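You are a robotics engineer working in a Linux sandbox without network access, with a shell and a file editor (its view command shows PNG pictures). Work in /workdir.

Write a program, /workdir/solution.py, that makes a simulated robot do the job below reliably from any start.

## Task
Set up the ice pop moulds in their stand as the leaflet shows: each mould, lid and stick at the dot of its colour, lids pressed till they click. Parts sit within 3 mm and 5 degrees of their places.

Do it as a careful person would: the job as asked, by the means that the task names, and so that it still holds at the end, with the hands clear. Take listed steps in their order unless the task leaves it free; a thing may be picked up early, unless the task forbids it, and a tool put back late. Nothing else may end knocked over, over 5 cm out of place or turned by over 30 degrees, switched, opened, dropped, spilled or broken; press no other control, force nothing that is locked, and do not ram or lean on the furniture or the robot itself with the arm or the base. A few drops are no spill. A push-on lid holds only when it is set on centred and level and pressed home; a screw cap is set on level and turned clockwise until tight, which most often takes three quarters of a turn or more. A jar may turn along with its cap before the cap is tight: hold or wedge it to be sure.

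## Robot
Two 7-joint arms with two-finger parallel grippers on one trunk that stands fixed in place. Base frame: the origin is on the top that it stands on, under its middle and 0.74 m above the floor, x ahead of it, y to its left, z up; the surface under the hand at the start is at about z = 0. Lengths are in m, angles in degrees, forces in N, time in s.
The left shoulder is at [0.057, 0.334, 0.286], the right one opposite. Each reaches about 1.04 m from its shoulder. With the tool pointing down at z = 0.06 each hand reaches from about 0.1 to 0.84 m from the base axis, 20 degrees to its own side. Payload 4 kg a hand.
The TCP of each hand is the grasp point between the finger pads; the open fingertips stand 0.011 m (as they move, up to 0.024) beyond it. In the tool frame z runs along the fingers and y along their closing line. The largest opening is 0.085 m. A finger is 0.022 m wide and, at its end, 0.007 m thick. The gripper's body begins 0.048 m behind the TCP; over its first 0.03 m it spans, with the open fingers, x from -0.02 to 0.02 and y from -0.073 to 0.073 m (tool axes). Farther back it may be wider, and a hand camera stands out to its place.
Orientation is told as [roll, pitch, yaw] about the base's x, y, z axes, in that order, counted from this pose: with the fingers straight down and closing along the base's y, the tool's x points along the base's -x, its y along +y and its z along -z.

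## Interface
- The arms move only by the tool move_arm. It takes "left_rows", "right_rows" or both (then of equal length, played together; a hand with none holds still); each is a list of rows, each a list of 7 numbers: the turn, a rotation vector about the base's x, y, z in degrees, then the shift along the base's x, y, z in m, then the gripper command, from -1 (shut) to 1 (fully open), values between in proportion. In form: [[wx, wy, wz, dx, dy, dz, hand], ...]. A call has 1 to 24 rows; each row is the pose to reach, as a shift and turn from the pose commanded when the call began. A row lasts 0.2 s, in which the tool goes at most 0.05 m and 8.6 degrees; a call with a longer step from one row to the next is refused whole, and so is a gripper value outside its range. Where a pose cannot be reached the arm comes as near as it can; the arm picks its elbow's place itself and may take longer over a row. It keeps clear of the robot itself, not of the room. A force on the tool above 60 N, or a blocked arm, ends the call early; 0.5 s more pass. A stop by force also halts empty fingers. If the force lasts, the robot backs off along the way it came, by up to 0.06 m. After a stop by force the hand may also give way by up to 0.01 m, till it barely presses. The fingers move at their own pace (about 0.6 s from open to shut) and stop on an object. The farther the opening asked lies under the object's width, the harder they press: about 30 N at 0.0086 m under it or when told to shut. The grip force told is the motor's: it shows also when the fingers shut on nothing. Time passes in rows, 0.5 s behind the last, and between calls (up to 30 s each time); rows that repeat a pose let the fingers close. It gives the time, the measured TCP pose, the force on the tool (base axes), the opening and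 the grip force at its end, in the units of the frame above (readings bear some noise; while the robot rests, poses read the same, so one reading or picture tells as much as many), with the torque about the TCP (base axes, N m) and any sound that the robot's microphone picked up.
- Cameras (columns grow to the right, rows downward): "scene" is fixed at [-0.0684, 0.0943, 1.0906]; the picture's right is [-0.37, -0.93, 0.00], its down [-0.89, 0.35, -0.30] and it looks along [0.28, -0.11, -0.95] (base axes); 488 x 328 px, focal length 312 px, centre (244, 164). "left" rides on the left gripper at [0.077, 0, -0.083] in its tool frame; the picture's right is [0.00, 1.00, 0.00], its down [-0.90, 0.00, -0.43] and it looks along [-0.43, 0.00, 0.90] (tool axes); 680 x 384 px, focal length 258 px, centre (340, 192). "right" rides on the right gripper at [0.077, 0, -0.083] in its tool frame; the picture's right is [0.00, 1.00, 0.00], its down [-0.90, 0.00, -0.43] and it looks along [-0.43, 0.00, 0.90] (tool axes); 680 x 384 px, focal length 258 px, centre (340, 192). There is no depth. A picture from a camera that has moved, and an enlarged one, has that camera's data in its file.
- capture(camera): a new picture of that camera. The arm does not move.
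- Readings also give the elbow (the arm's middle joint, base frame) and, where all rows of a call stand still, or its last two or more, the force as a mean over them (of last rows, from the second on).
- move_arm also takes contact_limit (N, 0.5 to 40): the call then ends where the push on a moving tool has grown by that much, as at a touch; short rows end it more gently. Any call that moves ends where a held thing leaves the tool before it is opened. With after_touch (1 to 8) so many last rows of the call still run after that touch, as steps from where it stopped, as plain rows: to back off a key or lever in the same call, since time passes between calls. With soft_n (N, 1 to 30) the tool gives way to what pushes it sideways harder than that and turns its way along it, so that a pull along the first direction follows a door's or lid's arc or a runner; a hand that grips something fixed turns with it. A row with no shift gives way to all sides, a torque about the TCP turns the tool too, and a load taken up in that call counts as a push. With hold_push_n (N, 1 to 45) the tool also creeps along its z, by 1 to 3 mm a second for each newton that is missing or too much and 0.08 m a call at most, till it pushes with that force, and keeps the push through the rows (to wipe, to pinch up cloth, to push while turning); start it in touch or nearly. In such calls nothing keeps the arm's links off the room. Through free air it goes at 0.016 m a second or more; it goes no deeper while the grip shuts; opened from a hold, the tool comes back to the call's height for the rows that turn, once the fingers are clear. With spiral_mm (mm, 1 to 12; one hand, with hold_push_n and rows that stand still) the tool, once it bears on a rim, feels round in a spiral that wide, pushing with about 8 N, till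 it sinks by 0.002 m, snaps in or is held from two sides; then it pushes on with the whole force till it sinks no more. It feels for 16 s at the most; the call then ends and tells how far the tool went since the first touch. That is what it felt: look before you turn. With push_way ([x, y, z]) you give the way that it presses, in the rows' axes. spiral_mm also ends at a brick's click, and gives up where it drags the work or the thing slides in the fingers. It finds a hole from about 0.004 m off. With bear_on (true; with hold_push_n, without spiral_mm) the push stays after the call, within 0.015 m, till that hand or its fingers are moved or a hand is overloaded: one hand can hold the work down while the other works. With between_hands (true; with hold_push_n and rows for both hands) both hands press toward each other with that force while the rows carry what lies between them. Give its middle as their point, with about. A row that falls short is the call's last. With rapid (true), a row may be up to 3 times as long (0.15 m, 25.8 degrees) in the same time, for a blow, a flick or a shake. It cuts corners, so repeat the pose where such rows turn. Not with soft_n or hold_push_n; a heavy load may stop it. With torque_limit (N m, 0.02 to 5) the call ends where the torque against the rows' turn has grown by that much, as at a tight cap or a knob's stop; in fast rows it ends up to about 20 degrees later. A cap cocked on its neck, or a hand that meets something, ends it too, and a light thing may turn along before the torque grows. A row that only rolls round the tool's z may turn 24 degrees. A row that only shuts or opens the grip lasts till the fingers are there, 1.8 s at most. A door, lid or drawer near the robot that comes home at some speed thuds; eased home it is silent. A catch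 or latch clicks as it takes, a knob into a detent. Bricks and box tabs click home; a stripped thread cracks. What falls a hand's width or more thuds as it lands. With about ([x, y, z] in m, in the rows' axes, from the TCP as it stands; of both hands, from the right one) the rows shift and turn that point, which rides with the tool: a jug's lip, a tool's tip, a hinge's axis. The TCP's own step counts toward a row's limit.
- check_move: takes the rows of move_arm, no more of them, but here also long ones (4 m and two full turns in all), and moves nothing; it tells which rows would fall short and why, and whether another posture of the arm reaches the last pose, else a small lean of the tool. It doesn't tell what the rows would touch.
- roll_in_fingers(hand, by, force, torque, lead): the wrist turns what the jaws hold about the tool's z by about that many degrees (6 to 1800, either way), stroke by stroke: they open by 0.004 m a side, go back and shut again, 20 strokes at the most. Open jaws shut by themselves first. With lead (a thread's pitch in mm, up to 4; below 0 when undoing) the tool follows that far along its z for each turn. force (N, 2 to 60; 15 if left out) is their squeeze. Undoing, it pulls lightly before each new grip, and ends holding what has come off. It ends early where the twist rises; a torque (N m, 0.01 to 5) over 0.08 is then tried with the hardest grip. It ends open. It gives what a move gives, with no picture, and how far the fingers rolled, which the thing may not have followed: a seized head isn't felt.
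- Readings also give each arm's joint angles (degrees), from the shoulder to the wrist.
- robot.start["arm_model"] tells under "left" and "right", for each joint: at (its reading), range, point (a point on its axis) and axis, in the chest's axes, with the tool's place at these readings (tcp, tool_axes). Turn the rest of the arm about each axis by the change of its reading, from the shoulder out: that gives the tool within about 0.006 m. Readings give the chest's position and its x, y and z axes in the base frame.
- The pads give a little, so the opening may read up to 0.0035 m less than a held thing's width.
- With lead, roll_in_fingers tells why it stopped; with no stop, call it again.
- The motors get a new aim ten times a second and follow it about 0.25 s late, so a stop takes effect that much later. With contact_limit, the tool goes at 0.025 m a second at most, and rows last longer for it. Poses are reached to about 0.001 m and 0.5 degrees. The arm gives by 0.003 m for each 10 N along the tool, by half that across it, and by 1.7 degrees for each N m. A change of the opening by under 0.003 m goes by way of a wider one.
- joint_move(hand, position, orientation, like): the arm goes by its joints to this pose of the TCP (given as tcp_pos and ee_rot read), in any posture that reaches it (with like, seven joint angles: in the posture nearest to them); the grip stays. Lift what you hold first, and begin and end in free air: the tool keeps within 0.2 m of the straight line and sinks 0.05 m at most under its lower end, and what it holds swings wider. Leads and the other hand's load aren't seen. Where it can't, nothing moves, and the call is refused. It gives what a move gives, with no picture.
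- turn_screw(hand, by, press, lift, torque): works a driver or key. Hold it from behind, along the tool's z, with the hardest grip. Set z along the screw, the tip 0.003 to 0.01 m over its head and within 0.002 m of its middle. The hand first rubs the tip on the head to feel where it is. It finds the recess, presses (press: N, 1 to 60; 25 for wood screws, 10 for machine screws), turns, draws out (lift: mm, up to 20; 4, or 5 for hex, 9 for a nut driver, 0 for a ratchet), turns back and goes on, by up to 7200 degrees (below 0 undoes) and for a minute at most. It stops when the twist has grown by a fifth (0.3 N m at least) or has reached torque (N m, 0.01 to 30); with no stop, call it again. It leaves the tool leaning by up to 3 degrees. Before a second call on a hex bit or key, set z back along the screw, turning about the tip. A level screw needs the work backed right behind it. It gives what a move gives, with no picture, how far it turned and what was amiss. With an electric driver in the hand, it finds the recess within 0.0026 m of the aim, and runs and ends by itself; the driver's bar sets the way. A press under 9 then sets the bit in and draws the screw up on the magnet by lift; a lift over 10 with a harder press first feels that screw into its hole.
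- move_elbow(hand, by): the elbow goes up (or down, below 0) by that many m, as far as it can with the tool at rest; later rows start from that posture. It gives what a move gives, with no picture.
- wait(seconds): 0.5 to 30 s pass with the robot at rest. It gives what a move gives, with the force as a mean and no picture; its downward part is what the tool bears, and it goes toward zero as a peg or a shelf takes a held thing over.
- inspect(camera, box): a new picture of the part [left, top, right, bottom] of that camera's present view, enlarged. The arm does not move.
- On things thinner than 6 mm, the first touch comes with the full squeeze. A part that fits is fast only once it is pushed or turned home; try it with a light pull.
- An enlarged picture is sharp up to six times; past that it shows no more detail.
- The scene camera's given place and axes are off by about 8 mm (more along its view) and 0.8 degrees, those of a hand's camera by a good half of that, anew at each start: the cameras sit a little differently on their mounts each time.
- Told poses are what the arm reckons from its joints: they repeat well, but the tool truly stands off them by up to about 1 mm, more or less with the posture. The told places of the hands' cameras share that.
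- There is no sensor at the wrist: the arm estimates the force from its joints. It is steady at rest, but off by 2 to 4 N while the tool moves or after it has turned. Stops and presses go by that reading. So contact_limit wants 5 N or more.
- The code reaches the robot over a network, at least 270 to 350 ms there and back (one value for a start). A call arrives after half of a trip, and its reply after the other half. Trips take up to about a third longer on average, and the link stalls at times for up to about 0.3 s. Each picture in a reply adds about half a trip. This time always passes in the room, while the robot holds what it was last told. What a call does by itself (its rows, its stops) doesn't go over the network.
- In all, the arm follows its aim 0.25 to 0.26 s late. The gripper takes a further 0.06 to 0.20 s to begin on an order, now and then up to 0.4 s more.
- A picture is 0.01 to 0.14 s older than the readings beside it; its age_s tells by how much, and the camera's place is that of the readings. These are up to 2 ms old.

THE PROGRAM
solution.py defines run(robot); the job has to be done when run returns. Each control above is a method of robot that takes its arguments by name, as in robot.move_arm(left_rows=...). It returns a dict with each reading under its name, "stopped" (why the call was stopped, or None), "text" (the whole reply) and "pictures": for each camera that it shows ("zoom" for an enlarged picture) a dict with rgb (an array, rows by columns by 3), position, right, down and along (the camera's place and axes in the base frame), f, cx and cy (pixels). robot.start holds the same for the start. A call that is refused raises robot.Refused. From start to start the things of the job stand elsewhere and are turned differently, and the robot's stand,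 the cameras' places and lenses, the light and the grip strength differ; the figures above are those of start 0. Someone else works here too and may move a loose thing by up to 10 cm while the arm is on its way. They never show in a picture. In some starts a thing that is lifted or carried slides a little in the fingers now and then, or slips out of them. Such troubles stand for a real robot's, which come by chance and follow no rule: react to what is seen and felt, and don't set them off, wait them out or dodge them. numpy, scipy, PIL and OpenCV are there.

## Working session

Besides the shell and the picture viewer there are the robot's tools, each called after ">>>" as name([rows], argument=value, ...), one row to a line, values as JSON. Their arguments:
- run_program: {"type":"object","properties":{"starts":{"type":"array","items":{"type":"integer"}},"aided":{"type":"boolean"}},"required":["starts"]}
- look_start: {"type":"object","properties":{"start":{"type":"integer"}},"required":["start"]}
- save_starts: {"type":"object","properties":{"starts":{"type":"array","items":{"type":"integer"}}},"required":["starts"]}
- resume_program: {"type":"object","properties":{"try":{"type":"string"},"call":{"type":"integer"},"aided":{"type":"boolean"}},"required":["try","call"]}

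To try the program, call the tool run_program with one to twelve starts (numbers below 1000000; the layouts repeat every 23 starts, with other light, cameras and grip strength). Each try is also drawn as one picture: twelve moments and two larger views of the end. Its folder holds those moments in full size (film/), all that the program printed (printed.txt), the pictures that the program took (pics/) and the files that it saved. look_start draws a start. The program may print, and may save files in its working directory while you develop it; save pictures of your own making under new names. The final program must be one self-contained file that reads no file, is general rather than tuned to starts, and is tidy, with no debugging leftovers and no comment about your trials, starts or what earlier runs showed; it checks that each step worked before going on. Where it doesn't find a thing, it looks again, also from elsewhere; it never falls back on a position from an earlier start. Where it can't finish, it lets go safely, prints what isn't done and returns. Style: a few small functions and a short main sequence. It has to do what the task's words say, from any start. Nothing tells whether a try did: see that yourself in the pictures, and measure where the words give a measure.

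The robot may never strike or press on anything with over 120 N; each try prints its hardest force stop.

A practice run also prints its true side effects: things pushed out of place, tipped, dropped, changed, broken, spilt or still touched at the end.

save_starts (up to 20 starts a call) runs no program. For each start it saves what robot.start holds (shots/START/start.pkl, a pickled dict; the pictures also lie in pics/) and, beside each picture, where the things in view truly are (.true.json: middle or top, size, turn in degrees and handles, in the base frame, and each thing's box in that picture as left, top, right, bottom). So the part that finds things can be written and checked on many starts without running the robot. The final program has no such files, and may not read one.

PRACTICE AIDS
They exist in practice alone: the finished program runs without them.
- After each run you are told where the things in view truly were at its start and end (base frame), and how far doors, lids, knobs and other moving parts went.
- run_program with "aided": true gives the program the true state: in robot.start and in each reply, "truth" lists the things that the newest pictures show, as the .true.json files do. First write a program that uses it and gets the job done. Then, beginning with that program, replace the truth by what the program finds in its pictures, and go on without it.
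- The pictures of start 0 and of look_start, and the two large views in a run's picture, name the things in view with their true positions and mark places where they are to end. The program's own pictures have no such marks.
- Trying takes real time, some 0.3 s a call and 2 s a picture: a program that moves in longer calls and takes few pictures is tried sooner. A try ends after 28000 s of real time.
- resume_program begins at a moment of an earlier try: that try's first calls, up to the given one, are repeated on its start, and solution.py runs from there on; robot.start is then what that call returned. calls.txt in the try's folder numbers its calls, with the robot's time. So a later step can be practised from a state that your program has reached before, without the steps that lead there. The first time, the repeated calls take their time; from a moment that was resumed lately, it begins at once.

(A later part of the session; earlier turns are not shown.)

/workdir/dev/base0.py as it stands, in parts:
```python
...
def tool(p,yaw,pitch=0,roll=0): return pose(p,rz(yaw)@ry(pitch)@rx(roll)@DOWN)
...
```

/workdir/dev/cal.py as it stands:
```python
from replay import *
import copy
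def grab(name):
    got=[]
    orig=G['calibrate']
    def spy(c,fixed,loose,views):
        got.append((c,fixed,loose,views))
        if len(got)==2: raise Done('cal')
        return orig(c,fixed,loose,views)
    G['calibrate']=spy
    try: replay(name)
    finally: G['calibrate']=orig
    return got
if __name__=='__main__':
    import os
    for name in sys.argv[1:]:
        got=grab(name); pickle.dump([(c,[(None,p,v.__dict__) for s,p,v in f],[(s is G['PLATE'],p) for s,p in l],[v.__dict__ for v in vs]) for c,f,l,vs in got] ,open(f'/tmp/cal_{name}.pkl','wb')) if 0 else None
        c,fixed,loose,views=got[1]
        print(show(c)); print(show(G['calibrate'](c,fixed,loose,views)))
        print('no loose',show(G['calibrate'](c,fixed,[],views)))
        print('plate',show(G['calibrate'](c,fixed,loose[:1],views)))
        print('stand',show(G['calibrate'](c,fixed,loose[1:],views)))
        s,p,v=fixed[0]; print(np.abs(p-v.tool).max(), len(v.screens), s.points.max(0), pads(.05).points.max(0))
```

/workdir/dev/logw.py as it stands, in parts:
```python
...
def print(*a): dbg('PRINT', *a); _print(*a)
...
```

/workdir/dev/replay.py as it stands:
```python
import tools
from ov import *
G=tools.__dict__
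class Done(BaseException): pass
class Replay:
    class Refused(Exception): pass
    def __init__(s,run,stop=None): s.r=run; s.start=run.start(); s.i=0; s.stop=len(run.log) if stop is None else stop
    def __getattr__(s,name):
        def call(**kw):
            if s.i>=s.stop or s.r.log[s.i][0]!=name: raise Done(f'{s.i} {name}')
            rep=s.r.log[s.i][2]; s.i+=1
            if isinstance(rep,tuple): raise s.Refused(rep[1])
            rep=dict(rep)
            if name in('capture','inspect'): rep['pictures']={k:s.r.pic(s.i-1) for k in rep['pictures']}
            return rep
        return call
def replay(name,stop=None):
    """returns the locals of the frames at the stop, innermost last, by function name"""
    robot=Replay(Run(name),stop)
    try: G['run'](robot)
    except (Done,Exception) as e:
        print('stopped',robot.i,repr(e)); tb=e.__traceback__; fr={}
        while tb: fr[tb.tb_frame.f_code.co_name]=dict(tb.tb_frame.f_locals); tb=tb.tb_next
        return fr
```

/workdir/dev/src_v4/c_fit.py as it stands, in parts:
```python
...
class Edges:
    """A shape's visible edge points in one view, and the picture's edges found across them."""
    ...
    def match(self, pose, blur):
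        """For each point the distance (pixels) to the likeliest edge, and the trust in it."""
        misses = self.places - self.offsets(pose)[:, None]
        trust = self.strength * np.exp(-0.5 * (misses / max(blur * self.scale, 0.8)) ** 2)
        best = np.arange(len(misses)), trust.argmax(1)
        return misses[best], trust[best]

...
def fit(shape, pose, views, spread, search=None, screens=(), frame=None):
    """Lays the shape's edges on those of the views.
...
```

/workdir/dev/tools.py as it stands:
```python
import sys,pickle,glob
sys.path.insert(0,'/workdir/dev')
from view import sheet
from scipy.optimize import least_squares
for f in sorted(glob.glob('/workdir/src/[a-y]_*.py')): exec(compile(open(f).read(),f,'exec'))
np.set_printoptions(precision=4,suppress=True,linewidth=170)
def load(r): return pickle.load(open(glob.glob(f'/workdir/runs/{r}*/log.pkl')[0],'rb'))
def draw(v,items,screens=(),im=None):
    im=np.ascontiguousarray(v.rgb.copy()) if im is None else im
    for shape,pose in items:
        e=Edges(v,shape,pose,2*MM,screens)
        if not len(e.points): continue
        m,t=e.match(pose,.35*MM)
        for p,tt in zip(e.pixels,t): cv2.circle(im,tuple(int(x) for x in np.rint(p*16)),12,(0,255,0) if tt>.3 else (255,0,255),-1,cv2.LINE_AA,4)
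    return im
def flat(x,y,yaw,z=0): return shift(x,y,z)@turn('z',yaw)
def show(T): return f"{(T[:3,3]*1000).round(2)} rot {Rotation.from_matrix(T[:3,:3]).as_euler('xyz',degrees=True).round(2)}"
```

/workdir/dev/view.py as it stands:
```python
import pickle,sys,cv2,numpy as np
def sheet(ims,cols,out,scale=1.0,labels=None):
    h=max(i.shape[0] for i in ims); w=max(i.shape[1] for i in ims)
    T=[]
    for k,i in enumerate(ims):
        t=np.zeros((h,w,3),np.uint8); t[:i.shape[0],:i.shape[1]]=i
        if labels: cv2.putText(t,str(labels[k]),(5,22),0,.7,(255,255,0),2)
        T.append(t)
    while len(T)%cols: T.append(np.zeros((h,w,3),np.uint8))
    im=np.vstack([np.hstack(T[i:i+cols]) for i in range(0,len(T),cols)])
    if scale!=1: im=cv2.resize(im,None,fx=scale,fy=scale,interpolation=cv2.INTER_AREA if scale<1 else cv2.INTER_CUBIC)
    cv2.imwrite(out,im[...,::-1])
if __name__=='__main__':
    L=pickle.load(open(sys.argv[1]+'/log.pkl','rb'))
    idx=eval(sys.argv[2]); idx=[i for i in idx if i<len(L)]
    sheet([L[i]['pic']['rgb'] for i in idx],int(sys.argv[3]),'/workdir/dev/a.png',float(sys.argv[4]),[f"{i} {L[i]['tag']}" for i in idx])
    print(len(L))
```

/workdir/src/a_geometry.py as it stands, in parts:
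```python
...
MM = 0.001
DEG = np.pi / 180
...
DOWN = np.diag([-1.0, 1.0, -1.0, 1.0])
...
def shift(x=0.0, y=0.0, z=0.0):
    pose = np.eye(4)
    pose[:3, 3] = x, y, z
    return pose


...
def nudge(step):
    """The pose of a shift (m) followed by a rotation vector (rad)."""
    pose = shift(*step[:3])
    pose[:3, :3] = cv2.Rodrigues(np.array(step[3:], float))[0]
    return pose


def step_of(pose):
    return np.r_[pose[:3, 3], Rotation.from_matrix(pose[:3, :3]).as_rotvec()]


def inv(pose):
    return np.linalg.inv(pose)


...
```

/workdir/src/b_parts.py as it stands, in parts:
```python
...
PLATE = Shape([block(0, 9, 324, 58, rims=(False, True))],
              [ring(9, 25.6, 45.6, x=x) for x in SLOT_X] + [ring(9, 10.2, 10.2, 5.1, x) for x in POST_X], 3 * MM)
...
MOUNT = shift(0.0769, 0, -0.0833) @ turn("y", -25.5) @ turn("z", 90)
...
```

```bash
cd /workdir/dev && cp -r ../src src_v5 && cat sub.py && cat > cal3.py <<'E'
from cal import *
from multiprocessing import Pool
def cal_new(correction, close_up, loose, views, zs=1.5):
    start, poses = correction, [pose for _, pose in loose]
    spread = np.array([4, 4, 4, 0.5, 0.5, 0.5] + [50, 50, zs, 0.1, 0.1, 10] * len(loose))
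    stiffness = np.diag(1 / (spread * np.tile([MM] * 3 + [DEG] * 3, len(loose) + 1)) ** 2)
    shape,pose,view=close_up
    view.camera=view.told@correction
    e=Edges(view,shape,pose,5*MM); m,t=e.match(pose,.3*MM); sl=e.slopes(pose,view.camera)
    stiffness[:6,:6]+=(sl.T*t/(1+(.5*MM*e.scale)**2))@sl
    for blur in (2.5, 1.5, 1.0, 0.6, 0.4, 0.3):
        strayed = [inv(start) @ correction] + [inv(a) @ b for (_, a), b in zip(loose, poses)]
        normal, pull = stiffness, -stiffness @ np.concatenate([step_of(s) for s in strayed])
        for i,pose in enumerate(poses):
          for view in views:
            shape,index=loose[i][0],i+1
            view.camera = view.told @ correction
            edges = Edges(view, shape, pose, 5 * MM)
            misses, trust = edges.match(pose, blur * MM)
            slopes = np.zeros((len(misses), len(spread)))
            slopes[:, 6 * index:6 * index + 6] = edges.slopes(pose, pose)
            slopes[:, :6] = -edges.slopes(pose, view.camera)
            weighted = slopes.T * trust / (1.0 + (0.5 * MM * edges.scale) ** 2)
            normal, pull = normal + weighted @ slopes, pull + weighted @ misses
        steps = np.linalg.solve(normal, pull).reshape(-1, 6)
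        correction = correction @ nudge(steps[0])
        poses = [pose @ nudge(step) for pose, step in zip(poses, steps[1:])]
    return correction,poses
def job(name):
    import io,contextlib
    with contextlib.redirect_stdout(io.StringIO()): got=grab(name)
    out=[]
    for c,fixed,loose,views in got:
        old=G['calibrate'](c,fixed,loose,views); new,poses=cal_new(c,fixed[0],loose,views)
        s=step_of(inv(old)@new); out.append(np.r_[s[:3]*1e3,s[3:]/DEG,poses[0][2,3]*1e3,poses[1][2,3]*1e3])
    return name,out
if __name__=='__main__':
    names=[d.split('/')[-1] for d in sorted(glob.glob('/workdir/runs/02[2-4]_*'))]
    A=[]
    with Pool(6) as p:
        for n,o in p.imap(job,names):
            A+=o
            for x in o:
                if np.abs(x[:3]).max()>.3 or np.abs(x[3:6]).max()>.06: print(n,x.round(2))
    A=np.array(A); print('median',np.median(A,0).round(2),'mad',np.median(np.abs(A-np.median(A,0)),0).round(2)*1.5); print(np.sort(A[:,6]).round(1))
E
nproc; OMP_NUM_THREADS=1 timeout 560 python3 cal3.py
```

```text
def sub(f,a,b):
    p='/workdir/src/'+f if '/' not in f else f
    s=open(p).read(); assert s.count(a)==1,(f,a,s.count(a)); open(p,'w').write(s.replace(a,b,1))
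def between(f,a,b,new):
    p='/workdir/src/'+f if '/' not in f else f
    s=open(p).read(); i=s.index(a); j=s.index(b,i) if b else len(s); open(p,'w').write(s[:i]+new+s[j:])
2
024_start231 [-0.02 -1.13  2.57  0.03  0.01  0.02 -4.55 -4.25]
median [-0.   -0.01  0.   -0.    0.    0.   -0.15  0.12] mad [0.    0.015 0.06  0.015 0.    0.    0.51  0.495]
[-4.5 -1.8 -1.2 -1.2 -1.2 -1.1 -0.9 -0.9 -0.9 -0.8 -0.8 -0.8 -0.8 -0.7 -0.7 -0.7 -0.7 -0.6 -0.6 -0.6 -0.5 -0.5 -0.5 -0.4 -0.4 -0.4 -0.4 -0.4 -0.3 -0.3 -0.2 -0.2 -0.2
 -0.2 -0.2 -0.2 -0.1 -0.1 -0.1 -0.1 -0.  -0.  -0.   0.   0.   0.   0.1  0.1  0.1  0.1  0.1  0.1  0.1  0.1  0.1  0.2  0.2  0.2  0.2  0.2  0.2  0.3  0.4  0.4  0.5  0.5
  0.7  0.8  0.8  0.8  0.9  0.9]
```

```bash
cd /workdir/dev && python3 - <<'E'
from tools import *
for d in sorted(glob.glob('/workdir/runs/024_*')):
    L=pickle.load(open(d+'/log.pkl','rb')); P=L['start']['pictures']
    print(d[-3:],[(round(P[k]['f'],2),P[k]['cx'],P[k]['cy']) for k in('left','right')])
E
cat > cal4.py <<'E'
from cal3 import *
name=sys.argv[1]
got=grab(name)
for k,(c,fixed,loose,views) in enumerate(got):
    new,poses=cal_new(c,fixed[0],loose,views)
    print('hand',k,[show(p) for p in poses])
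    # per view, free 6-dof fit of the plate
    for v in views:
        v.camera=v.told@new
        p,s=fit(PLATE,poses[0],[v],[30,30,30,.01,.01,1])
        e=Edges(v,PLATE,p,2*MM); m,t=e.match(p,.8*MM)
        print('   ',show(p),round(s,2),len(m),'rms px',np.sqrt((t*m*m).sum()/t.sum()).round(2), v.tool[:3,3])
E
python3 cal4.py 024_start231;  python3 cal4.py 024_start230
```

```text
224 [(257.9, 340.0, 192.0), (257.9, 340.0, 192.0)]
225 [(257.9, 340.0, 192.0), (257.9, 340.0, 192.0)]
226 [(257.9, 340.0, 192.0), (257.9, 340.0, 192.0)]
227 [(257.9, 340.0, 192.0), (257.9, 340.0, 192.0)]
228 [(257.9, 340.0, 192.0), (257.9, 340.0, 192.0)]
229 [(257.9, 340.0, 192.0), (257.9, 340.0, 192.0)]
230 [(257.9, 340.0, 192.0), (257.9, 340.0, 192.0)]
231 [(257.9, 340.0, 192.0), (257.9, 340.0, 192.0)]
232 [(257.9, 340.0, 192.0), (257.9, 340.0, 192.0)]
233 [(257.9, 340.0, 192.0), (257.9, 340.0, 192.0)]
234 [(257.9, 340.0, 192.0), (257.9, 340.0, 192.0)]
235 [(257.9, 340.0, 192.0), (257.9, 340.0, 192.0)]
stopped 35 Done('cal')
hand 0 ['[394.66 -27.03   0.02] rot [-0.   -0.03 84.33]', '[273.87  -9.51   0.41] rot [ -0.02   0.01 -93.23]']
    [394.66 -27.03   0.02] rot [-0.   -0.03 84.33] 0.0 0 rms px nan [0.3596 0.3309 0.3798]
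    [394.63 -26.99   0.1 ] rot [-0.   -0.03 84.33] 1.0 594 rms px 0.33 [0.3596 0.2014 0.38  ]
    [394.76 -27.11  -0.32] rot [-0.   -0.03 84.34] 1.0 594 rms px 0.34 [0.3593 0.0509 0.38  ]
    [394.64 -27.12   0.24] rot [-0.   -0.03 84.34] 1.0 590 rms px 0.32 [ 0.3799 -0.0992  0.3799]
hand 1 ['[396.06 -27.66  -4.55] rot [ 0.   -0.13 84.34]', '[275.17 -10.2   -4.25] rot [ -0.01   0.   -93.23]']
    [395.94 -28.53  -2.92] rot [ 0.   -0.13 84.36] 0.95 65 rms px 0.44 [ 0.3603 -0.332   0.3757]
    [396.1  -27.99  -3.77] rot [ 0.   -0.13 84.35] 1.0 594 rms px 0.36 [ 0.3585 -0.1995  0.3763]
    [396.12 -27.65  -4.41] rot [ 0.   -0.13 84.34] 0.98 590 rms px 0.33 [ 0.3604 -0.0479  0.3763]
    [396.05 -27.86  -5.5 ] rot [ 0.   -0.13 84.32] 1.0 594 rms px 0.35 [0.3802 0.0981 0.3762]
stopped 34 Done('cal')
hand 0 ['[ 396.09 -110.87    0.74] rot [ -0.    -0.03 -86.47]', '[ 278.26 -103.84    0.98] rot [  0.03  -0.07 -92.85]']
    [ 396.09 -110.87    0.74] rot [ -0.    -0.03 -86.47] 0.0 0 rms px nan [0.36   0.3289 0.3798]
    [ 396.14 -110.73    0.93] rot [ -0.    -0.03 -86.48] 1.0 594 rms px 0.24 [0.3599 0.199  0.38  ]
    [ 396.14 -110.9     0.85] rot [ -0.    -0.03 -86.48] 1.0 594 rms px 0.24 [0.3599 0.0491 0.3802]
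    [ 396.04 -110.75    0.1 ] rot [ -0.    -0.03 -86.46] 1.0 554 rms px 0.25 [ 0.3802 -0.1009  0.3799]
hand 1 ['[ 396.02 -110.43   -0.53] rot [  0.01  -0.01 -86.53]', '[ 277.89 -103.41   -0.33] rot [  0.04  -0.04 -92.81]']
    [ 395.97 -110.73   -0.02] rot [  0.01  -0.01 -86.55] 1.0 183 rms px 0.17 [ 0.3595 -0.3305  0.3801]
    [ 396.14 -110.31   -0.58] rot [  0.01  -0.01 -86.52] 1.0 594 rms px 0.19 [ 0.3598 -0.2004  0.3795]
    [ 395.89 -110.36   -0.87] rot [  0.01  -0.01 -86.51] 1.0 457 rms px 0.19 [ 0.3597 -0.0506  0.38  ]
    [ 396.02 -110.28   -0.19] rot [  0.01  -0.01 -86.54] 1.0 594 rms px 0.2 [0.3792 0.0994 0.38  ]/workdir/dev/cal4.py:12: RuntimeWarning: invalid value encountered in scalar divide
  print('   ',show(p),round(s,2),len(m),'rms px',np.sqrt((t*m*m).sum()/t.sum()).round(2), v.tool[:3,3])
/workdir/dev/cal4.py:12: RuntimeWarning: invalid value encountered in scalar divide
  print('   ',show(p),round(s,2),len(m),'rms px',np.sqrt((t*m*m).sum()/t.sum()).round(2), v.tool[:3,3])
```

```bash
cd /workdir/dev && python3 - <<'E'
from tools import *
def pose_of(r,h):
    p=shift(*r[h+'_tcp_pos']); p[:3,:3]=Rotation.from_euler('xyz',r[h+'_ee_rot'],degrees=True).as_matrix(); return p@DOWN
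def told(P):
    t=shift(*P['position']); t[:3,:3]=Rotation.from_matrix(np.array([P['right'],P['down'],P['along']],float).T).as_matrix(); return t
rows=[]
for d in sorted(glob.glob('/workdir/runs/0[12]*/log.pkl'))+sorted(glob.glob('/workdir/shots/*/start.pkl')):
    L=pickle.load(open(d,'rb')); st=L.get('start',L) if 'log' in L else L
    if 'pictures' not in st: continue
    for h in('left','right'):
        if h not in st['pictures'] or h+'_tcp_pos' not in st: continue
        P=st['pictures'][h]; s=step_of(inv(pose_of(st,h))@told(P)@inv(MOUNT)); s=np.r_[s[:3]*1e3,s[3:]/DEG]; rows.append(s)
        if np.abs(s[:3]).max()>.4 or np.abs(s[3:]).max()>.15 or abs(P['f']-257.9)>.1: print(d,h,s.round(2),P['f'])
rows=np.array(rows); print(len(rows),np.median(rows,0),np.median(np.abs(rows),0))
L=pickle.load(open('/workdir/runs/024_start231/log.pkl','rb'))
last=None;k=0
for i,(n,kw,rep) in enumerate(L['log']):
    if n in('capture','inspect') and kw['camera']=='right':
        P=list(rep['pictures'].values())[0]; s=step_of(inv(pose_of(last,'right'))@told(P)@inv(MOUNT)); k+=1
        if k<12 or k%25==0: print(i,n,np.r_[s[:3]*1e3,s[3:]/DEG].round(2),list(rep.keys())[:6])
    elif isinstance(rep,dict) and 'right_tcp_pos' in rep: last=rep
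E
```

```text
/workdir/runs/012_start0/log.pkl left [-0.59  0.96 -0.17  0.   -0.03  0.01] 257.9
/workdir/runs/012_start0/log.pkl right [-0.9  -0.12  0.11  0.03 -0.04  0.  ] 257.9
/workdir/runs/012_start17/log.pkl left [ 0.7  -0.5   0.01 -0.08 -0.07 -0.02] 257.9
/workdir/runs/013_start1/log.pkl left [ 0.64  1.01  0.15 -0.06 -0.04 -0.06] 257.9
/workdir/runs/013_start1/log.pkl right [-0.42  0.82 -0.32 -0.05 -0.01 -0.07] 257.9
/workdir/runs/013_start10/log.pkl left [-0.82 -0.16  0.07 -0.06 -0.05 -0.06] 257.9
/workdir/runs/013_start12/log.pkl left [ 0.48 -1.1  -0.03 -0.05  0.05 -0.09] 257.9
/workdir/runs/013_start12/log.pkl right [ 0.85 -0.19  0.14 -0.05  0.1  -0.07] 257.9
/workdir/runs/013_start15/log.pkl left [ 0.66 -0.38  0.05  0.04  0.04 -0.14] 257.9
/workdir/runs/013_start15/log.pkl right [ 0.42  0.36  0.02  0.04  0.11 -0.09] 257.9
/workdir/runs/013_start2/log.pkl left [ 1.28 -0.04 -0.02 -0.15  0.09 -0.1 ] 257.9
/workdir/runs/013_start2/log.pkl right [ 0.29  0.59 -0.3  -0.08  0.03 -0.04] 257.9
/workdir/runs/013_start3/log.pkl left [ 0.96  0.83  0.15 -0.01  0.04 -0.02] 257.9
/workdir/runs/013_start4/log.pkl left [-0.18  0.95  0.03  0.01  0.04 -0.05] 257.9
/workdir/runs/013_start4/log.pkl right [-0.52  0.14  0.28  0.03 -0.01 -0.06] 257.9
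/workdir/runs/013_start5/log.pkl left [ 0.24  0.85 -0.05  0.02 -0.01 -0.06] 257.9
/workdir/runs/013_start7/log.pkl left [-0.63 -0.41  0.25  0.15  0.11 -0.09] 257.9
/workdir/runs/013_start7/log.pkl right [ 0.01 -0.61  0.2   0.08  0.05 -0.08] 257.9
/workdir/runs/013_start9/log.pkl left [-1.18 -0.49 -0.07 -0.06 -0.12 -0.02] 257.9
/workdir/runs/013_start9/log.pkl right [ 0.01 -1.02 -0.28  0.   -0.06  0.01] 257.9
/workdir/runs/016_start11/log.pkl left [-1.19  0.07 -0.01  0.11  0.05  0.08] 257.9
/workdir/runs/016_start11/log.pkl right [-0.3  -0.52  0.3   0.08  0.    0.03] 257.9
/workdir/runs/016_start14/log.pkl left [-0.65  0.61 -0.25 -0.08 -0.04 -0.07] 257.9
/workdir/runs/016_start16/log.pkl left [-1.14  0.34 -0.03 -0.03  0.08  0.01] 257.9
/workdir/runs/016_start16/log.pkl right [-0.27 -0.56  0.13 -0.03  0.02 -0.  ] 257.9
/workdir/runs/016_start2/log.pkl left [ 1.28 -0.04 -0.02 -0.15  0.09 -0.1 ] 257.9
/workdir/runs/016_start2/log.pkl right [ 0.29  0.59 -0.3  -0.08  0.03 -0.04] 257.9
/workdir/runs/016_start3/log.pkl left [ 0.96  0.83  0.15 -0.01  0.04 -0.02] 257.9
/workdir/runs/016_start5/log.pkl left [ 0.24  0.85 -0.05  0.02 -0.01 -0.06] 257.9
/workdir/runs/016_start6/log.pkl left [-1.02 -0.32 -0.12 -0.01  0.06 -0.04] 257.9
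/workdir/runs/016_start8/log.pkl left [ 1.17  0.06 -0.24 -0.13  0.05 -0.05] 257.9
/workdir/runs/016_start8/log.pkl right [ 0.11  0.93  0.1  -0.09  0.07  0.03] 257.9
/workdir/runs/017_start18/log.pkl left [ 0.28 -1.02  0.18 -0.02  0.06 -0.04] 257.9
/workdir/runs/017_start18/log.pkl right [ 0.7   0.46 -0.09 -0.03  0.03 -0.02] 257.9
/workdir/runs/017_start19/log.pkl left [-0.87 -0.64  0.02  0.06 -0.01 -0.03] 257.9
/workdir/runs/017_start20/log.pkl left [ 0.79  0.49  0.29 -0.02 -0.    0.03] 257.9
/workdir/runs/017_start21/log.pkl left [ 0.92  0.33  0.21 -0.08  0.08  0.06] 257.9
/workdir/runs/017_start21/log.pkl right [ 0.07  0.86  0.36 -0.04  0.14  0.04] 257.9
/workdir/runs/017_start22/log.pkl left [-0.28 -0.84  0.12 -0.04  0.04  0.07] 257.9
/workdir/runs/017_start22/log.pkl right [ 0.48 -0.57  0.07 -0.01  0.05  0.06] 257.9
/workdir/runs/017_start7/log.pkl left [-0.63 -0.41  0.25  0.15  0.11 -0.09] 257.9
/workdir/runs/017_start7/log.pkl right [ 0.01 -0.61  0.2   0.08  0.05 -0.08] 257.9
/workdir/runs/018_start20/log.pkl right [ 0.6  -0.18  0.12  0.05  0.07 -0.02] 257.9
/workdir/runs/021_start23/log.pkl left [ 0.82  0.18  0.02 -0.04  0.01  0.06] 257.9
/workdir/runs/021_start24/log.pkl left [ 0.36  1.12 -0.03 -0.04 -0.02  0.04] 257.9
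/workdir/runs/021_start24/log.pkl right [-0.57  0.18 -0.07 -0.02  0.02  0.04] 257.9
/workdir/runs/021_start27/log.pkl left [-0.44  0.58  0.06  0.02  0.07  0.02] 257.9
/workdir/runs/021_start27/log.pkl right [-0.41 -0.12  0.09 -0.07  0.06  0.01] 257.9
/workdir/runs/021_start32/log.pkl left [-0.92 -0.51  0.08  0.04 -0.02  0.11] 257.9
/workdir/runs/021_start32/log.pkl right [-0.13 -0.99  0.15  0.06  0.01  0.11] 257.9
/workdir/runs/021_start36/log.pkl left [ 0.71 -1.01 -0.17  0.09 -0.   -0.01] 257.9
/workdir/runs/021_start38/log.pkl left [ 0.07  1.43 -0.04  0.04  0.05  0.  ] 257.9
/workdir/runs/021_start38/log.pkl right [-0.61  0.24 -0.01 -0.01 -0.    0.06] 257.9
/workdir/runs/022_start200/log.pkl left [ 0.17 -0.92  0.06 -0.05  0.05 -0.03] 257.9
/workdir/runs/022_start201/log.pkl left [-0.4  -0.93 -0.1  -0.04  0.03 -0.05] 257.9
/workdir/runs/022_start202/log.pkl left [-0.59 -0.88  0.12  0.09 -0.03 -0.01] 257.9
/workdir/runs/022_start202/log.pkl right [ 3.04 -0.5   1.14  0.08  0.06  0.02] 257.9
/workdir/runs/022_start203/log.pkl left [ 0.94 -0.55  0.32 -0.04  0.16 -0.1 ] 257.9
/workdir/runs/022_start203/log.pkl right [ 0.66  0.51  0.34 -0.04  0.11 -0.12] 257.9
/workdir/runs/022_start204/log.pkl left [ 0.78  0.11 -0.02  0.    0.08  0.02] 257.9
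/workdir/runs/022_start204/log.pkl right [0.3  0.59 0.09 0.04 0.07 0.03] 257.9
/workdir/runs/022_start205/log.pkl left [-0.89 -1.04  0.11  0.11  0.01 -0.09] 257.9
/workdir/runs/022_start205/log.pkl right [ 0.38 -0.5  -0.32  0.1  -0.01 -0.05] 257.9
/workdir/runs/022_start206/log.pkl left [ 1.18 -0.4   0.28  0.1   0.06  0.04] 257.9
/workdir/runs/022_start207/log.pkl left [ 0.59 -0.72  0.09 -0.02 -0.01  0.06] 257.9
/workdir/runs/022_start207/log.pkl right [ 0.48 -0.17 -0.02 -0.02 -0.01  0.07] 257.9
/workdir/runs/022_start208/log.pkl left [0.17 0.91 0.25 0.04 0.09 0.13] 257.9
/workdir/runs/022_start209/log.pkl left [ 0.28  0.96 -0.02 -0.08  0.06  0.01] 257.9
/workdir/runs/022_start210/log.pkl left [-0.48  1.02 -0.09  0.    0.08  0.01] 257.9
/workdir/runs/022_start210/log.pkl right [-0.51  0.04  0.08 -0.03  0.06  0.  ] 257.9
/workdir/runs/022_start211/log.pkl left [ 0.39 -1.1   0.09 -0.08 -0.01  0.  ] 257.9
/workdir/runs/022_start211/log.pkl right [ 0.66  0.17 -0.03 -0.09 -0.02 -0.02] 257.9
/workdir/runs/023_start212/log.pkl left [ 0.51  1.    0.2  -0.05  0.08 -0.02] 257.9
/workdir/runs/023_start212/log.pkl right [-0.34  0.72  0.04 -0.06  0.01  0.05] 257.9
/workdir/runs/023_start213/log.pkl left [ 0.91  0.72 -0.08  0.09 -0.03 -0.09] 257.9
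/workdir/runs/023_start213/log.pkl right [ 0.1   0.8  -0.09  0.07 -0.07 -0.07] 257.9
/workdir/runs/023_start214/log.pkl left [-1.44 -0.21 -0.13 -0.01 -0.02 -0.08] 257.9
/workdir/runs/023_start214/log.pkl right [-0.58 -0.7   0.32  0.05  0.01 -0.1 ] 257.9
/workdir/runs/023_start215/log.pkl left [ 0.68  1.09 -0.11 -0.   -0.11 -0.01] 257.9
/workdir/runs/023_start216/log.pkl left [ 0.9   0.69  0.19 -0.    0.04 -0.09] 257.9
/workdir/runs/023_start216/log.pkl right [-0.41  0.73 -0.21  0.09  0.06 -0.06] 257.9
/workdir/runs/023_start217/log.pkl left [ 1.38 -0.86  1.09  0.03  0.02  0.01] 257.9
/workdir/runs/023_start217/log.pkl right [ 0.51  0.24 -0.19  0.03  0.01 -0.07] 257.9
/workdir/runs/023_start218/log.pkl left [ 0.42  0.99  0.21  0.01 -0.02 -0.13] 257.9
/workdir/runs/023_start218/log.pkl right [-0.61  0.65 -0.01 -0.04 -0.01 -0.14] 257.9
/workdir/runs/023_start219/log.pkl left [-0.32  1.13  0.18 -0.02  0.06  0.08] 257.9
/workdir/runs/023_start219/log.pkl right [-0.64  0.02  0.26 -0.03  0.04  0.02] 257.9
/workdir/runs/023_start220/log.pkl left [ 0.34 -1.06  0.15 -0.06 -0.01 -0.01] 257.9
/workdir/runs/023_start220/log.pkl right [ 0.6  -0.25 -0.29 -0.02 -0.07 -0.09] 257.9
/workdir/runs/023_start221/log.pkl left [ 1.21 -0.37  0.11  0.    0.11  0.05] 257.9
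/workdir/runs/023_start221/log.pkl right [ 0.36  0.76  0.26 -0.03  0.04  0.07] 257.9
/workdir/runs/023_start222/log.pkl left [0.9  0.43 0.29 0.1  0.06 0.07] 257.9
/workdir/runs/023_start223/log.pkl left [-0.41 -1.16 -0.21 -0.02 -0.   -0.05] 257.9
/workdir/runs/023_start223/log.pkl right [ 0.56 -0.35 -0.04 -0.02 -0.03 -0.06] 257.9
/workdir/runs/024_start224/log.pkl left [ 0.4  -1.   -0.51 -0.   -0.03 -0.04] 257.9
/workdir/runs/024_start224/log.pkl right [ 0.73  0.13 -0.36 -0.01 -0.02  0.02] 257.9
/workdir/runs/024_start225/log.pkl left [ 0.86  0.91 -0.14  0.   -0.03 -0.08] 257.9
/workdir/runs/024_start225/log.pkl right [-0.2   0.86 -0.38 -0.08 -0.03 -0.07] 257.9
/workdir/runs/024_start226/log.pkl left [ 2.03 -0.98  0.33  0.03  0.02 -0.05] 257.9
/workdir/runs/024_start226/log.pkl right [0.78 0.52 0.28 0.01 0.06 0.  ] 257.9
/workdir/runs/024_start227/log.pkl left [-0.09 -0.76  0.12 -0.06 -0.03 -0.04] 257.9
/workdir/runs/024_start228/log.pkl left [-0.32  1.03  0.18 -0.01  0.09  0.07] 257.9
/workdir/runs/024_start228/log.pkl right [-0.48 -0.37  0.22 -0.03  0.02  0.09] 257.9
/workdir/runs/024_start229/log.pkl left [ 0.55  1.02  0.15 -0.1   0.03 -0.  ] 257.9
/workdir/runs/024_start229/log.pkl right [-0.04  0.45 -0.05 -0.11  0.04  0.03] 257.9
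/workdir/runs/024_start230/log.pkl left [-0.05 -0.9  -0.15  0.06 -0.04  0.04] 257.9
/workdir/runs/024_start230/log.pkl right [ 0.51 -0.12 -0.18  0.05  0.04 -0.05] 257.9
/workdir/runs/024_start231/log.pkl left [ 0.15  0.94  0.13 -0.05  0.17  0.  ] 257.9
/workdir/runs/024_start231/log.pkl right [-1.89  0.47  4.1  -0.    0.17  0.05] 257.9
/workdir/runs/024_start232/log.pkl left [-0.34  1.16  0.05 -0.07  0.11 -0.04] 257.9
/workdir/runs/024_start233/log.pkl left [ 0.76  1.14  0.07 -0.09 -0.02 -0.08] 257.9
/workdir/runs/024_start233/log.pkl right [-0.54  0.94  0.05 -0.07  0.04 -0.1 ] 257.9
/workdir/runs/024_start234/log.pkl left [-0.82 -0.53  0.11  0.02  0.01  0.03] 257.9
/workdir/runs/024_start234/log.pkl right [-0.08 -0.51  0.32 -0.02  0.01  0.05] 257.9
/workdir/runs/024_start235/log.pkl left [ 0.87  0.66 -0.04  0.03  0.02  0.01] 257.9
/workdir/runs/024_start235/log.pkl right [-0.12  0.67  0.08  0.08 -0.02  0.02] 257.9
/workdir/shots/0/start.pkl left [-0.59  0.96 -0.17  0.   -0.03  0.01] 257.9
/workdir/shots/0/start.pkl right [-0.9  -0.12  0.11  0.03 -0.04  0.  ] 257.9
/workdir/shots/1/start.pkl left [ 0.64  1.01  0.15 -0.06 -0.04 -0.06] 257.9
/workdir/shots/1/start.pkl right [-0.42  0.82 -0.32 -0.05 -0.01 -0.07] 257.9
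/workdir/shots/10/start.pkl left [-0.82 -0.16  0.07 -0.06 -0.05 -0.06] 257.9
/workdir/shots/100/start.pkl left [ 0.16 -1.36  0.16  0.06  0.04 -0.02] 257.9
/workdir/shots/100/start.pkl right [ 1.02 -0.39  0.01  0.04  0.08  0.06] 257.9
/workdir/shots/101/start.pkl left [0.19 0.85 0.19 0.05 0.1  0.01] 257.9
/workdir/shots/102/start.pkl left [ 1.41 -0.31  0.11  0.1   0.04  0.04] 257.9
/workdir/shots/102/start.pkl right [0.61 0.28 0.21 0.04 0.01 0.01] 257.9
/workdir/shots/103/start.pkl left [ 0.53 -0.89 -0.07 -0.08  0.02  0.07] 257.9
/workdir/shots/103/start.pkl right [ 0.83 -0.17  0.13 -0.08  0.02  0.02] 257.9
/workdir/shots/104/start.pkl left [-0.52  0.26  0.28  0.05 -0.02  0.05] 257.9
/workdir/shots/104/start.pkl right [-0.55 -0.26 -0.24  0.05 -0.    0.07] 257.9
/workdir/shots/105/start.pkl left [ 0.13  1.05  0.23 -0.05  0.02  0.02] 257.9
/workdir/shots/105/start.pkl right [-0.47 -0.14  0.24 -0.05  0.05  0.08] 257.9
/workdir/shots/106/start.pkl left [ 2.93 -0.3   1.03 -0.02 -0.02 -0.05] 257.9
/workdir/shots/107/start.pkl left [-0.97  0.37 -0.07 -0.03 -0.05  0.09] 257.9
/workdir/shots/107/start.pkl right [-0.77 -0.4  -0.15  0.06 -0.11  0.09] 257.9
/workdir/shots/108/start.pkl left [-0.87 -0.06 -0.08  0.09 -0.01  0.05] 257.9
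/workdir/shots/108/start.pkl right [-0.12 -0.81  0.38  0.01 -0.01  0.07] 257.9
/workdir/shots/109/start.pkl left [ 1.25  0.63 -0.16  0.02  0.1   0.03] 257.9
/workdir/shots/109/start.pkl right [ 0.09  0.72 -0.11  0.02  0.09  0.04] 257.9
/workdir/shots/11/start.pkl left [-1.19  0.07 -0.01  0.11  0.05  0.08] 257.9
/workdir/shots/11/start.pkl right [-0.3  -0.52  0.3   0.08  0.    0.03] 257.9
/workdir/shots/110/start.pkl left [-1.12 -0.28 -0.02 -0.07 -0.02 -0.01] 257.9
/workdir/shots/111/start.pkl left [-0.01  0.87  0.19  0.02 -0.   -0.14] 257.9
/workdir/shots/111/start.pkl right [-0.47  0.27 -0.17  0.09  0.02 -0.04] 257.9
/workdir/shots/112/start.pkl left [ 0.22 -0.92  0.43 -0.02  0.04  0.11] 257.9
/workdir/shots/112/start.pkl right [ 0.67  0.12  0.05 -0.    0.11  0.07] 257.9
/workdir/shots/113/start.pkl left [-0.57  0.4   0.33  0.07  0.02 -0.  ] 257.9
/workdir/shots/114/start.pkl left [ 1.14 -0.5  -0.06  0.03 -0.04 -0.03] 257.9
/workdir/shots/115/start.pkl left [ 0.86 -0.43  0.07  0.01 -0.02  0.08] 257.9
/workdir/shots/115/start.pkl right [ 0.43  0.23  0.05  0.   -0.08  0.15] 257.9
/workdir/shots/116/start.pkl left [ 0.36 -0.61 -0.13 -0.07 -0.09 -0.07] 257.9
/workdir/shots/117/start.pkl left [-1.18 -0.17 -0.36  0.17 -0.09 -0.03] 257.9
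/workdir/shots/117/start.pkl right [-0.67 -0.29 -0.14  0.14 -0.16  0.04] 257.9
/workdir/shots/118/start.pkl left [ 0.95 -0.42 -0.05 -0.06  0.07 -0.03] 257.9
/workdir/shots/119/start.pkl left [ 0.59 -0.91 -0.1   0.02 -0.05  0.08] 257.9
/workdir/shots/12/start.pkl left [ 0.48 -1.1  -0.03 -0.05  0.05 -0.09] 257.9
/workdir/shots/12/start.pkl right [ 0.85 -0.19  0.14 -0.05  0.1  -0.07] 257.9
/workdir/shots/13/start.pkl left [-0.37 -0.95 -0.26  0.04 -0.02 -0.01] 257.9
/workdir/shots/13/start.pkl right [ 0.31 -0.65  0.12  0.06 -0.06 -0.03] 257.9
/workdir/shots/14/start.pkl left [-0.65  0.61 -0.25 -0.08 -0.04 -0.07] 257.9
/workdir/shots/15/start.pkl left [ 0.66 -0.38  0.05  0.04  0.04 -0.14] 257.9
/workdir/shots/15/start.pkl right [ 0.42  0.36  0.02  0.04  0.11 -0.09] 257.9
/workdir/shots/16/start.pkl left [-1.14  0.34 -0.03 -0.03  0.08  0.01] 257.9
/workdir/shots/16/start.pkl right [-0.27 -0.56  0.13 -0.03  0.02 -0.  ] 257.9
/workdir/shots/17/start.pkl left [ 0.7  -0.5   0.01 -0.08 -0.07 -0.02] 257.9
/workdir/shots/18/start.pkl left [ 0.28 -1.02  0.18 -0.02  0.06 -0.04] 257.9
/workdir/shots/18/start.pkl right [ 0.7   0.46 -0.09 -0.03  0.03 -0.02] 257.9
/workdir/shots/19/start.pkl left [-0.87 -0.64  0.02  0.06 -0.01 -0.03] 257.9
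/workdir/shots/2/start.pkl left [ 1.28 -0.04 -0.02 -0.15  0.09 -0.1 ] 257.9
/workdir/shots/2/start.pkl right [ 0.29  0.59 -0.3  -0.08  0.03 -0.04] 257.9
/workdir/shots/20/start.pkl left [ 0.79  0.49  0.29 -0.02 -0.    0.03] 257.9
/workdir/shots/21/start.pkl left [ 0.92  0.33  0.21 -0.08  0.08  0.06] 257.9
/workdir/shots/21/start.pkl right [ 0.07  0.86  0.36 -0.04  0.14  0.04] 257.9
/workdir/shots/22/start.pkl left [-0.28 -0.84  0.12 -0.04  0.04  0.07] 257.9
/workdir/shots/22/start.pkl right [ 0.48 -0.57  0.07 -0.01  0.05  0.06] 257.9
/workdir/shots/3/start.pkl left [ 0.96  0.83  0.15 -0.01  0.04 -0.02] 257.9
/workdir/shots/4/start.pkl left [-0.18  0.95  0.03  0.01  0.04 -0.05] 257.9
/workdir/shots/4/start.pkl right [-0.52  0.14  0.28  0.03 -0.01 -0.06] 257.9
/workdir/shots/5/start.pkl left [ 0.24  0.85 -0.05  0.02 -0.01 -0.06] 257.9
/workdir/shots/6/start.pkl left [-1.02 -0.32 -0.12 -0.01  0.06 -0.04] 257.9
/workdir/shots/7/start.pkl left [-0.63 -0.41  0.25  0.15  0.11 -0.09] 257.9
/workdir/shots/7/start.pkl right [ 0.01 -0.61  0.2   0.08  0.05 -0.08] 257.9
/workdir/shots/8/start.pkl left [ 1.17  0.06 -0.24 -0.13  0.05 -0.05] 257.9
/workdir/shots/8/start.pkl right [ 0.11  0.93  0.1  -0.09  0.07  0.03] 257.9
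/workdir/shots/9/start.pkl left [-1.18 -0.49 -0.07 -0.06 -0.12 -0.02] 257.9
/workdir/shots/9/start.pkl right [ 0.01 -1.02 -0.28  0.   -0.06  0.01] 257.9
223 [ 0.1056  0.0554  0.0474 -0.0141  0.0189 -0.0122] [0.4761 0.4911 0.1231 0.0462 0.0421 0.0461]
23 capture [-1.82  0.37  4.07  0.08  0.05  0.08] ['stopped', 'text', 'taken', 'pictures']
26 capture [-1.38 -0.15  3.94  0.04 -0.14  0.02] ['stopped', 'text', 'taken', 'pictures']
29 capture [-1.98 -0.32  3.82 -0.15 -0.06  0.05] ['stopped', 'text', 'taken', 'pictures']
32 capture [-1.76  0.23  4.04  0.14  0.08  0.12] ['stopped', 'text', 'taken', 'pictures']
34 inspect [-1.67  0.04  3.8   0.09  0.11  0.06] ['stopped', 'text', '2.43 times; it has an f, cx and cy of its own', 'pictures']
39 inspect [-1.91  0.12  3.57  0.05  0.06  0.02] ['stopped', 'text', '1.05 times; it has an f, cx and cy of its own', 'pictures']
41 inspect [-1.54  0.22  4.08  0.13  0.01  0.07] ['stopped', 'text', '1.00 times; it has an f, cx and cy of its own', 'pictures']
48 capture [-1.55  0.54  4.35  0.12  0.11  0.05] ['stopped', 'text', 'taken', 'pictures']
53 capture [-1.95  0.23  4.2   0.11  0.    0.12] ['stopped', 'text', 'taken', 'pictures']
58 inspect [-1.73  0.38  3.71  0.14  0.11  0.02] ['stopped', 'text', '1.00 times; it has an f, cx and cy of its own', 'pictures']
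60 inspect [-1.65  0.21  3.87  0.07  0.08  0.04] ['stopped', 'text', '1.00 times; it has an f, cx and cy of its own', 'pictures']
170 inspect [-1.22  0.12  3.83  0.13  0.06  0.07] ['stopped', 'text', '2.46 times; it has an f, cx and cy of its own', 'pictures']
250 capture [-1.8  -0.24  4.03  0.08 -0.18  0.02] ['stopped', 'text', 'taken', 'pictures']
541 inspect [-1.9  -0.6   3.49  0.   -0.08  0.03] ['stopped', 'text', '4.20 times; it has an f, cx and cy of its own', 'pictures']
614 inspect [-1.69 -0.49  4.14  0.03 -0.1  -0.04] ['stopped', 'text', '2.38 times; it has an f, cx and cy of its own', 'pictures']
702 capture [-1.78  0.03  3.83  0.07 -0.13  0.06] ['stopped', 'text', 'taken', 'pictures']
793 inspect [-1.83 -0.16  3.81  0.06 -0.12  0.05] ['stopped', 'text', '3.01 times; it has an f, cx and cy of its own', 'pictures']
916 capture [-1.4  -0.27  3.72  0.11 -0.11  0.04] ['stopped', 'text', 'taken', 'pictures']
1027 inspect [-1.69  0.21  4.17  0.12  0.    0.01] ['stopped', 'text', '2.49 times; it has an f, cx and cy of its own', 'pictures']
```

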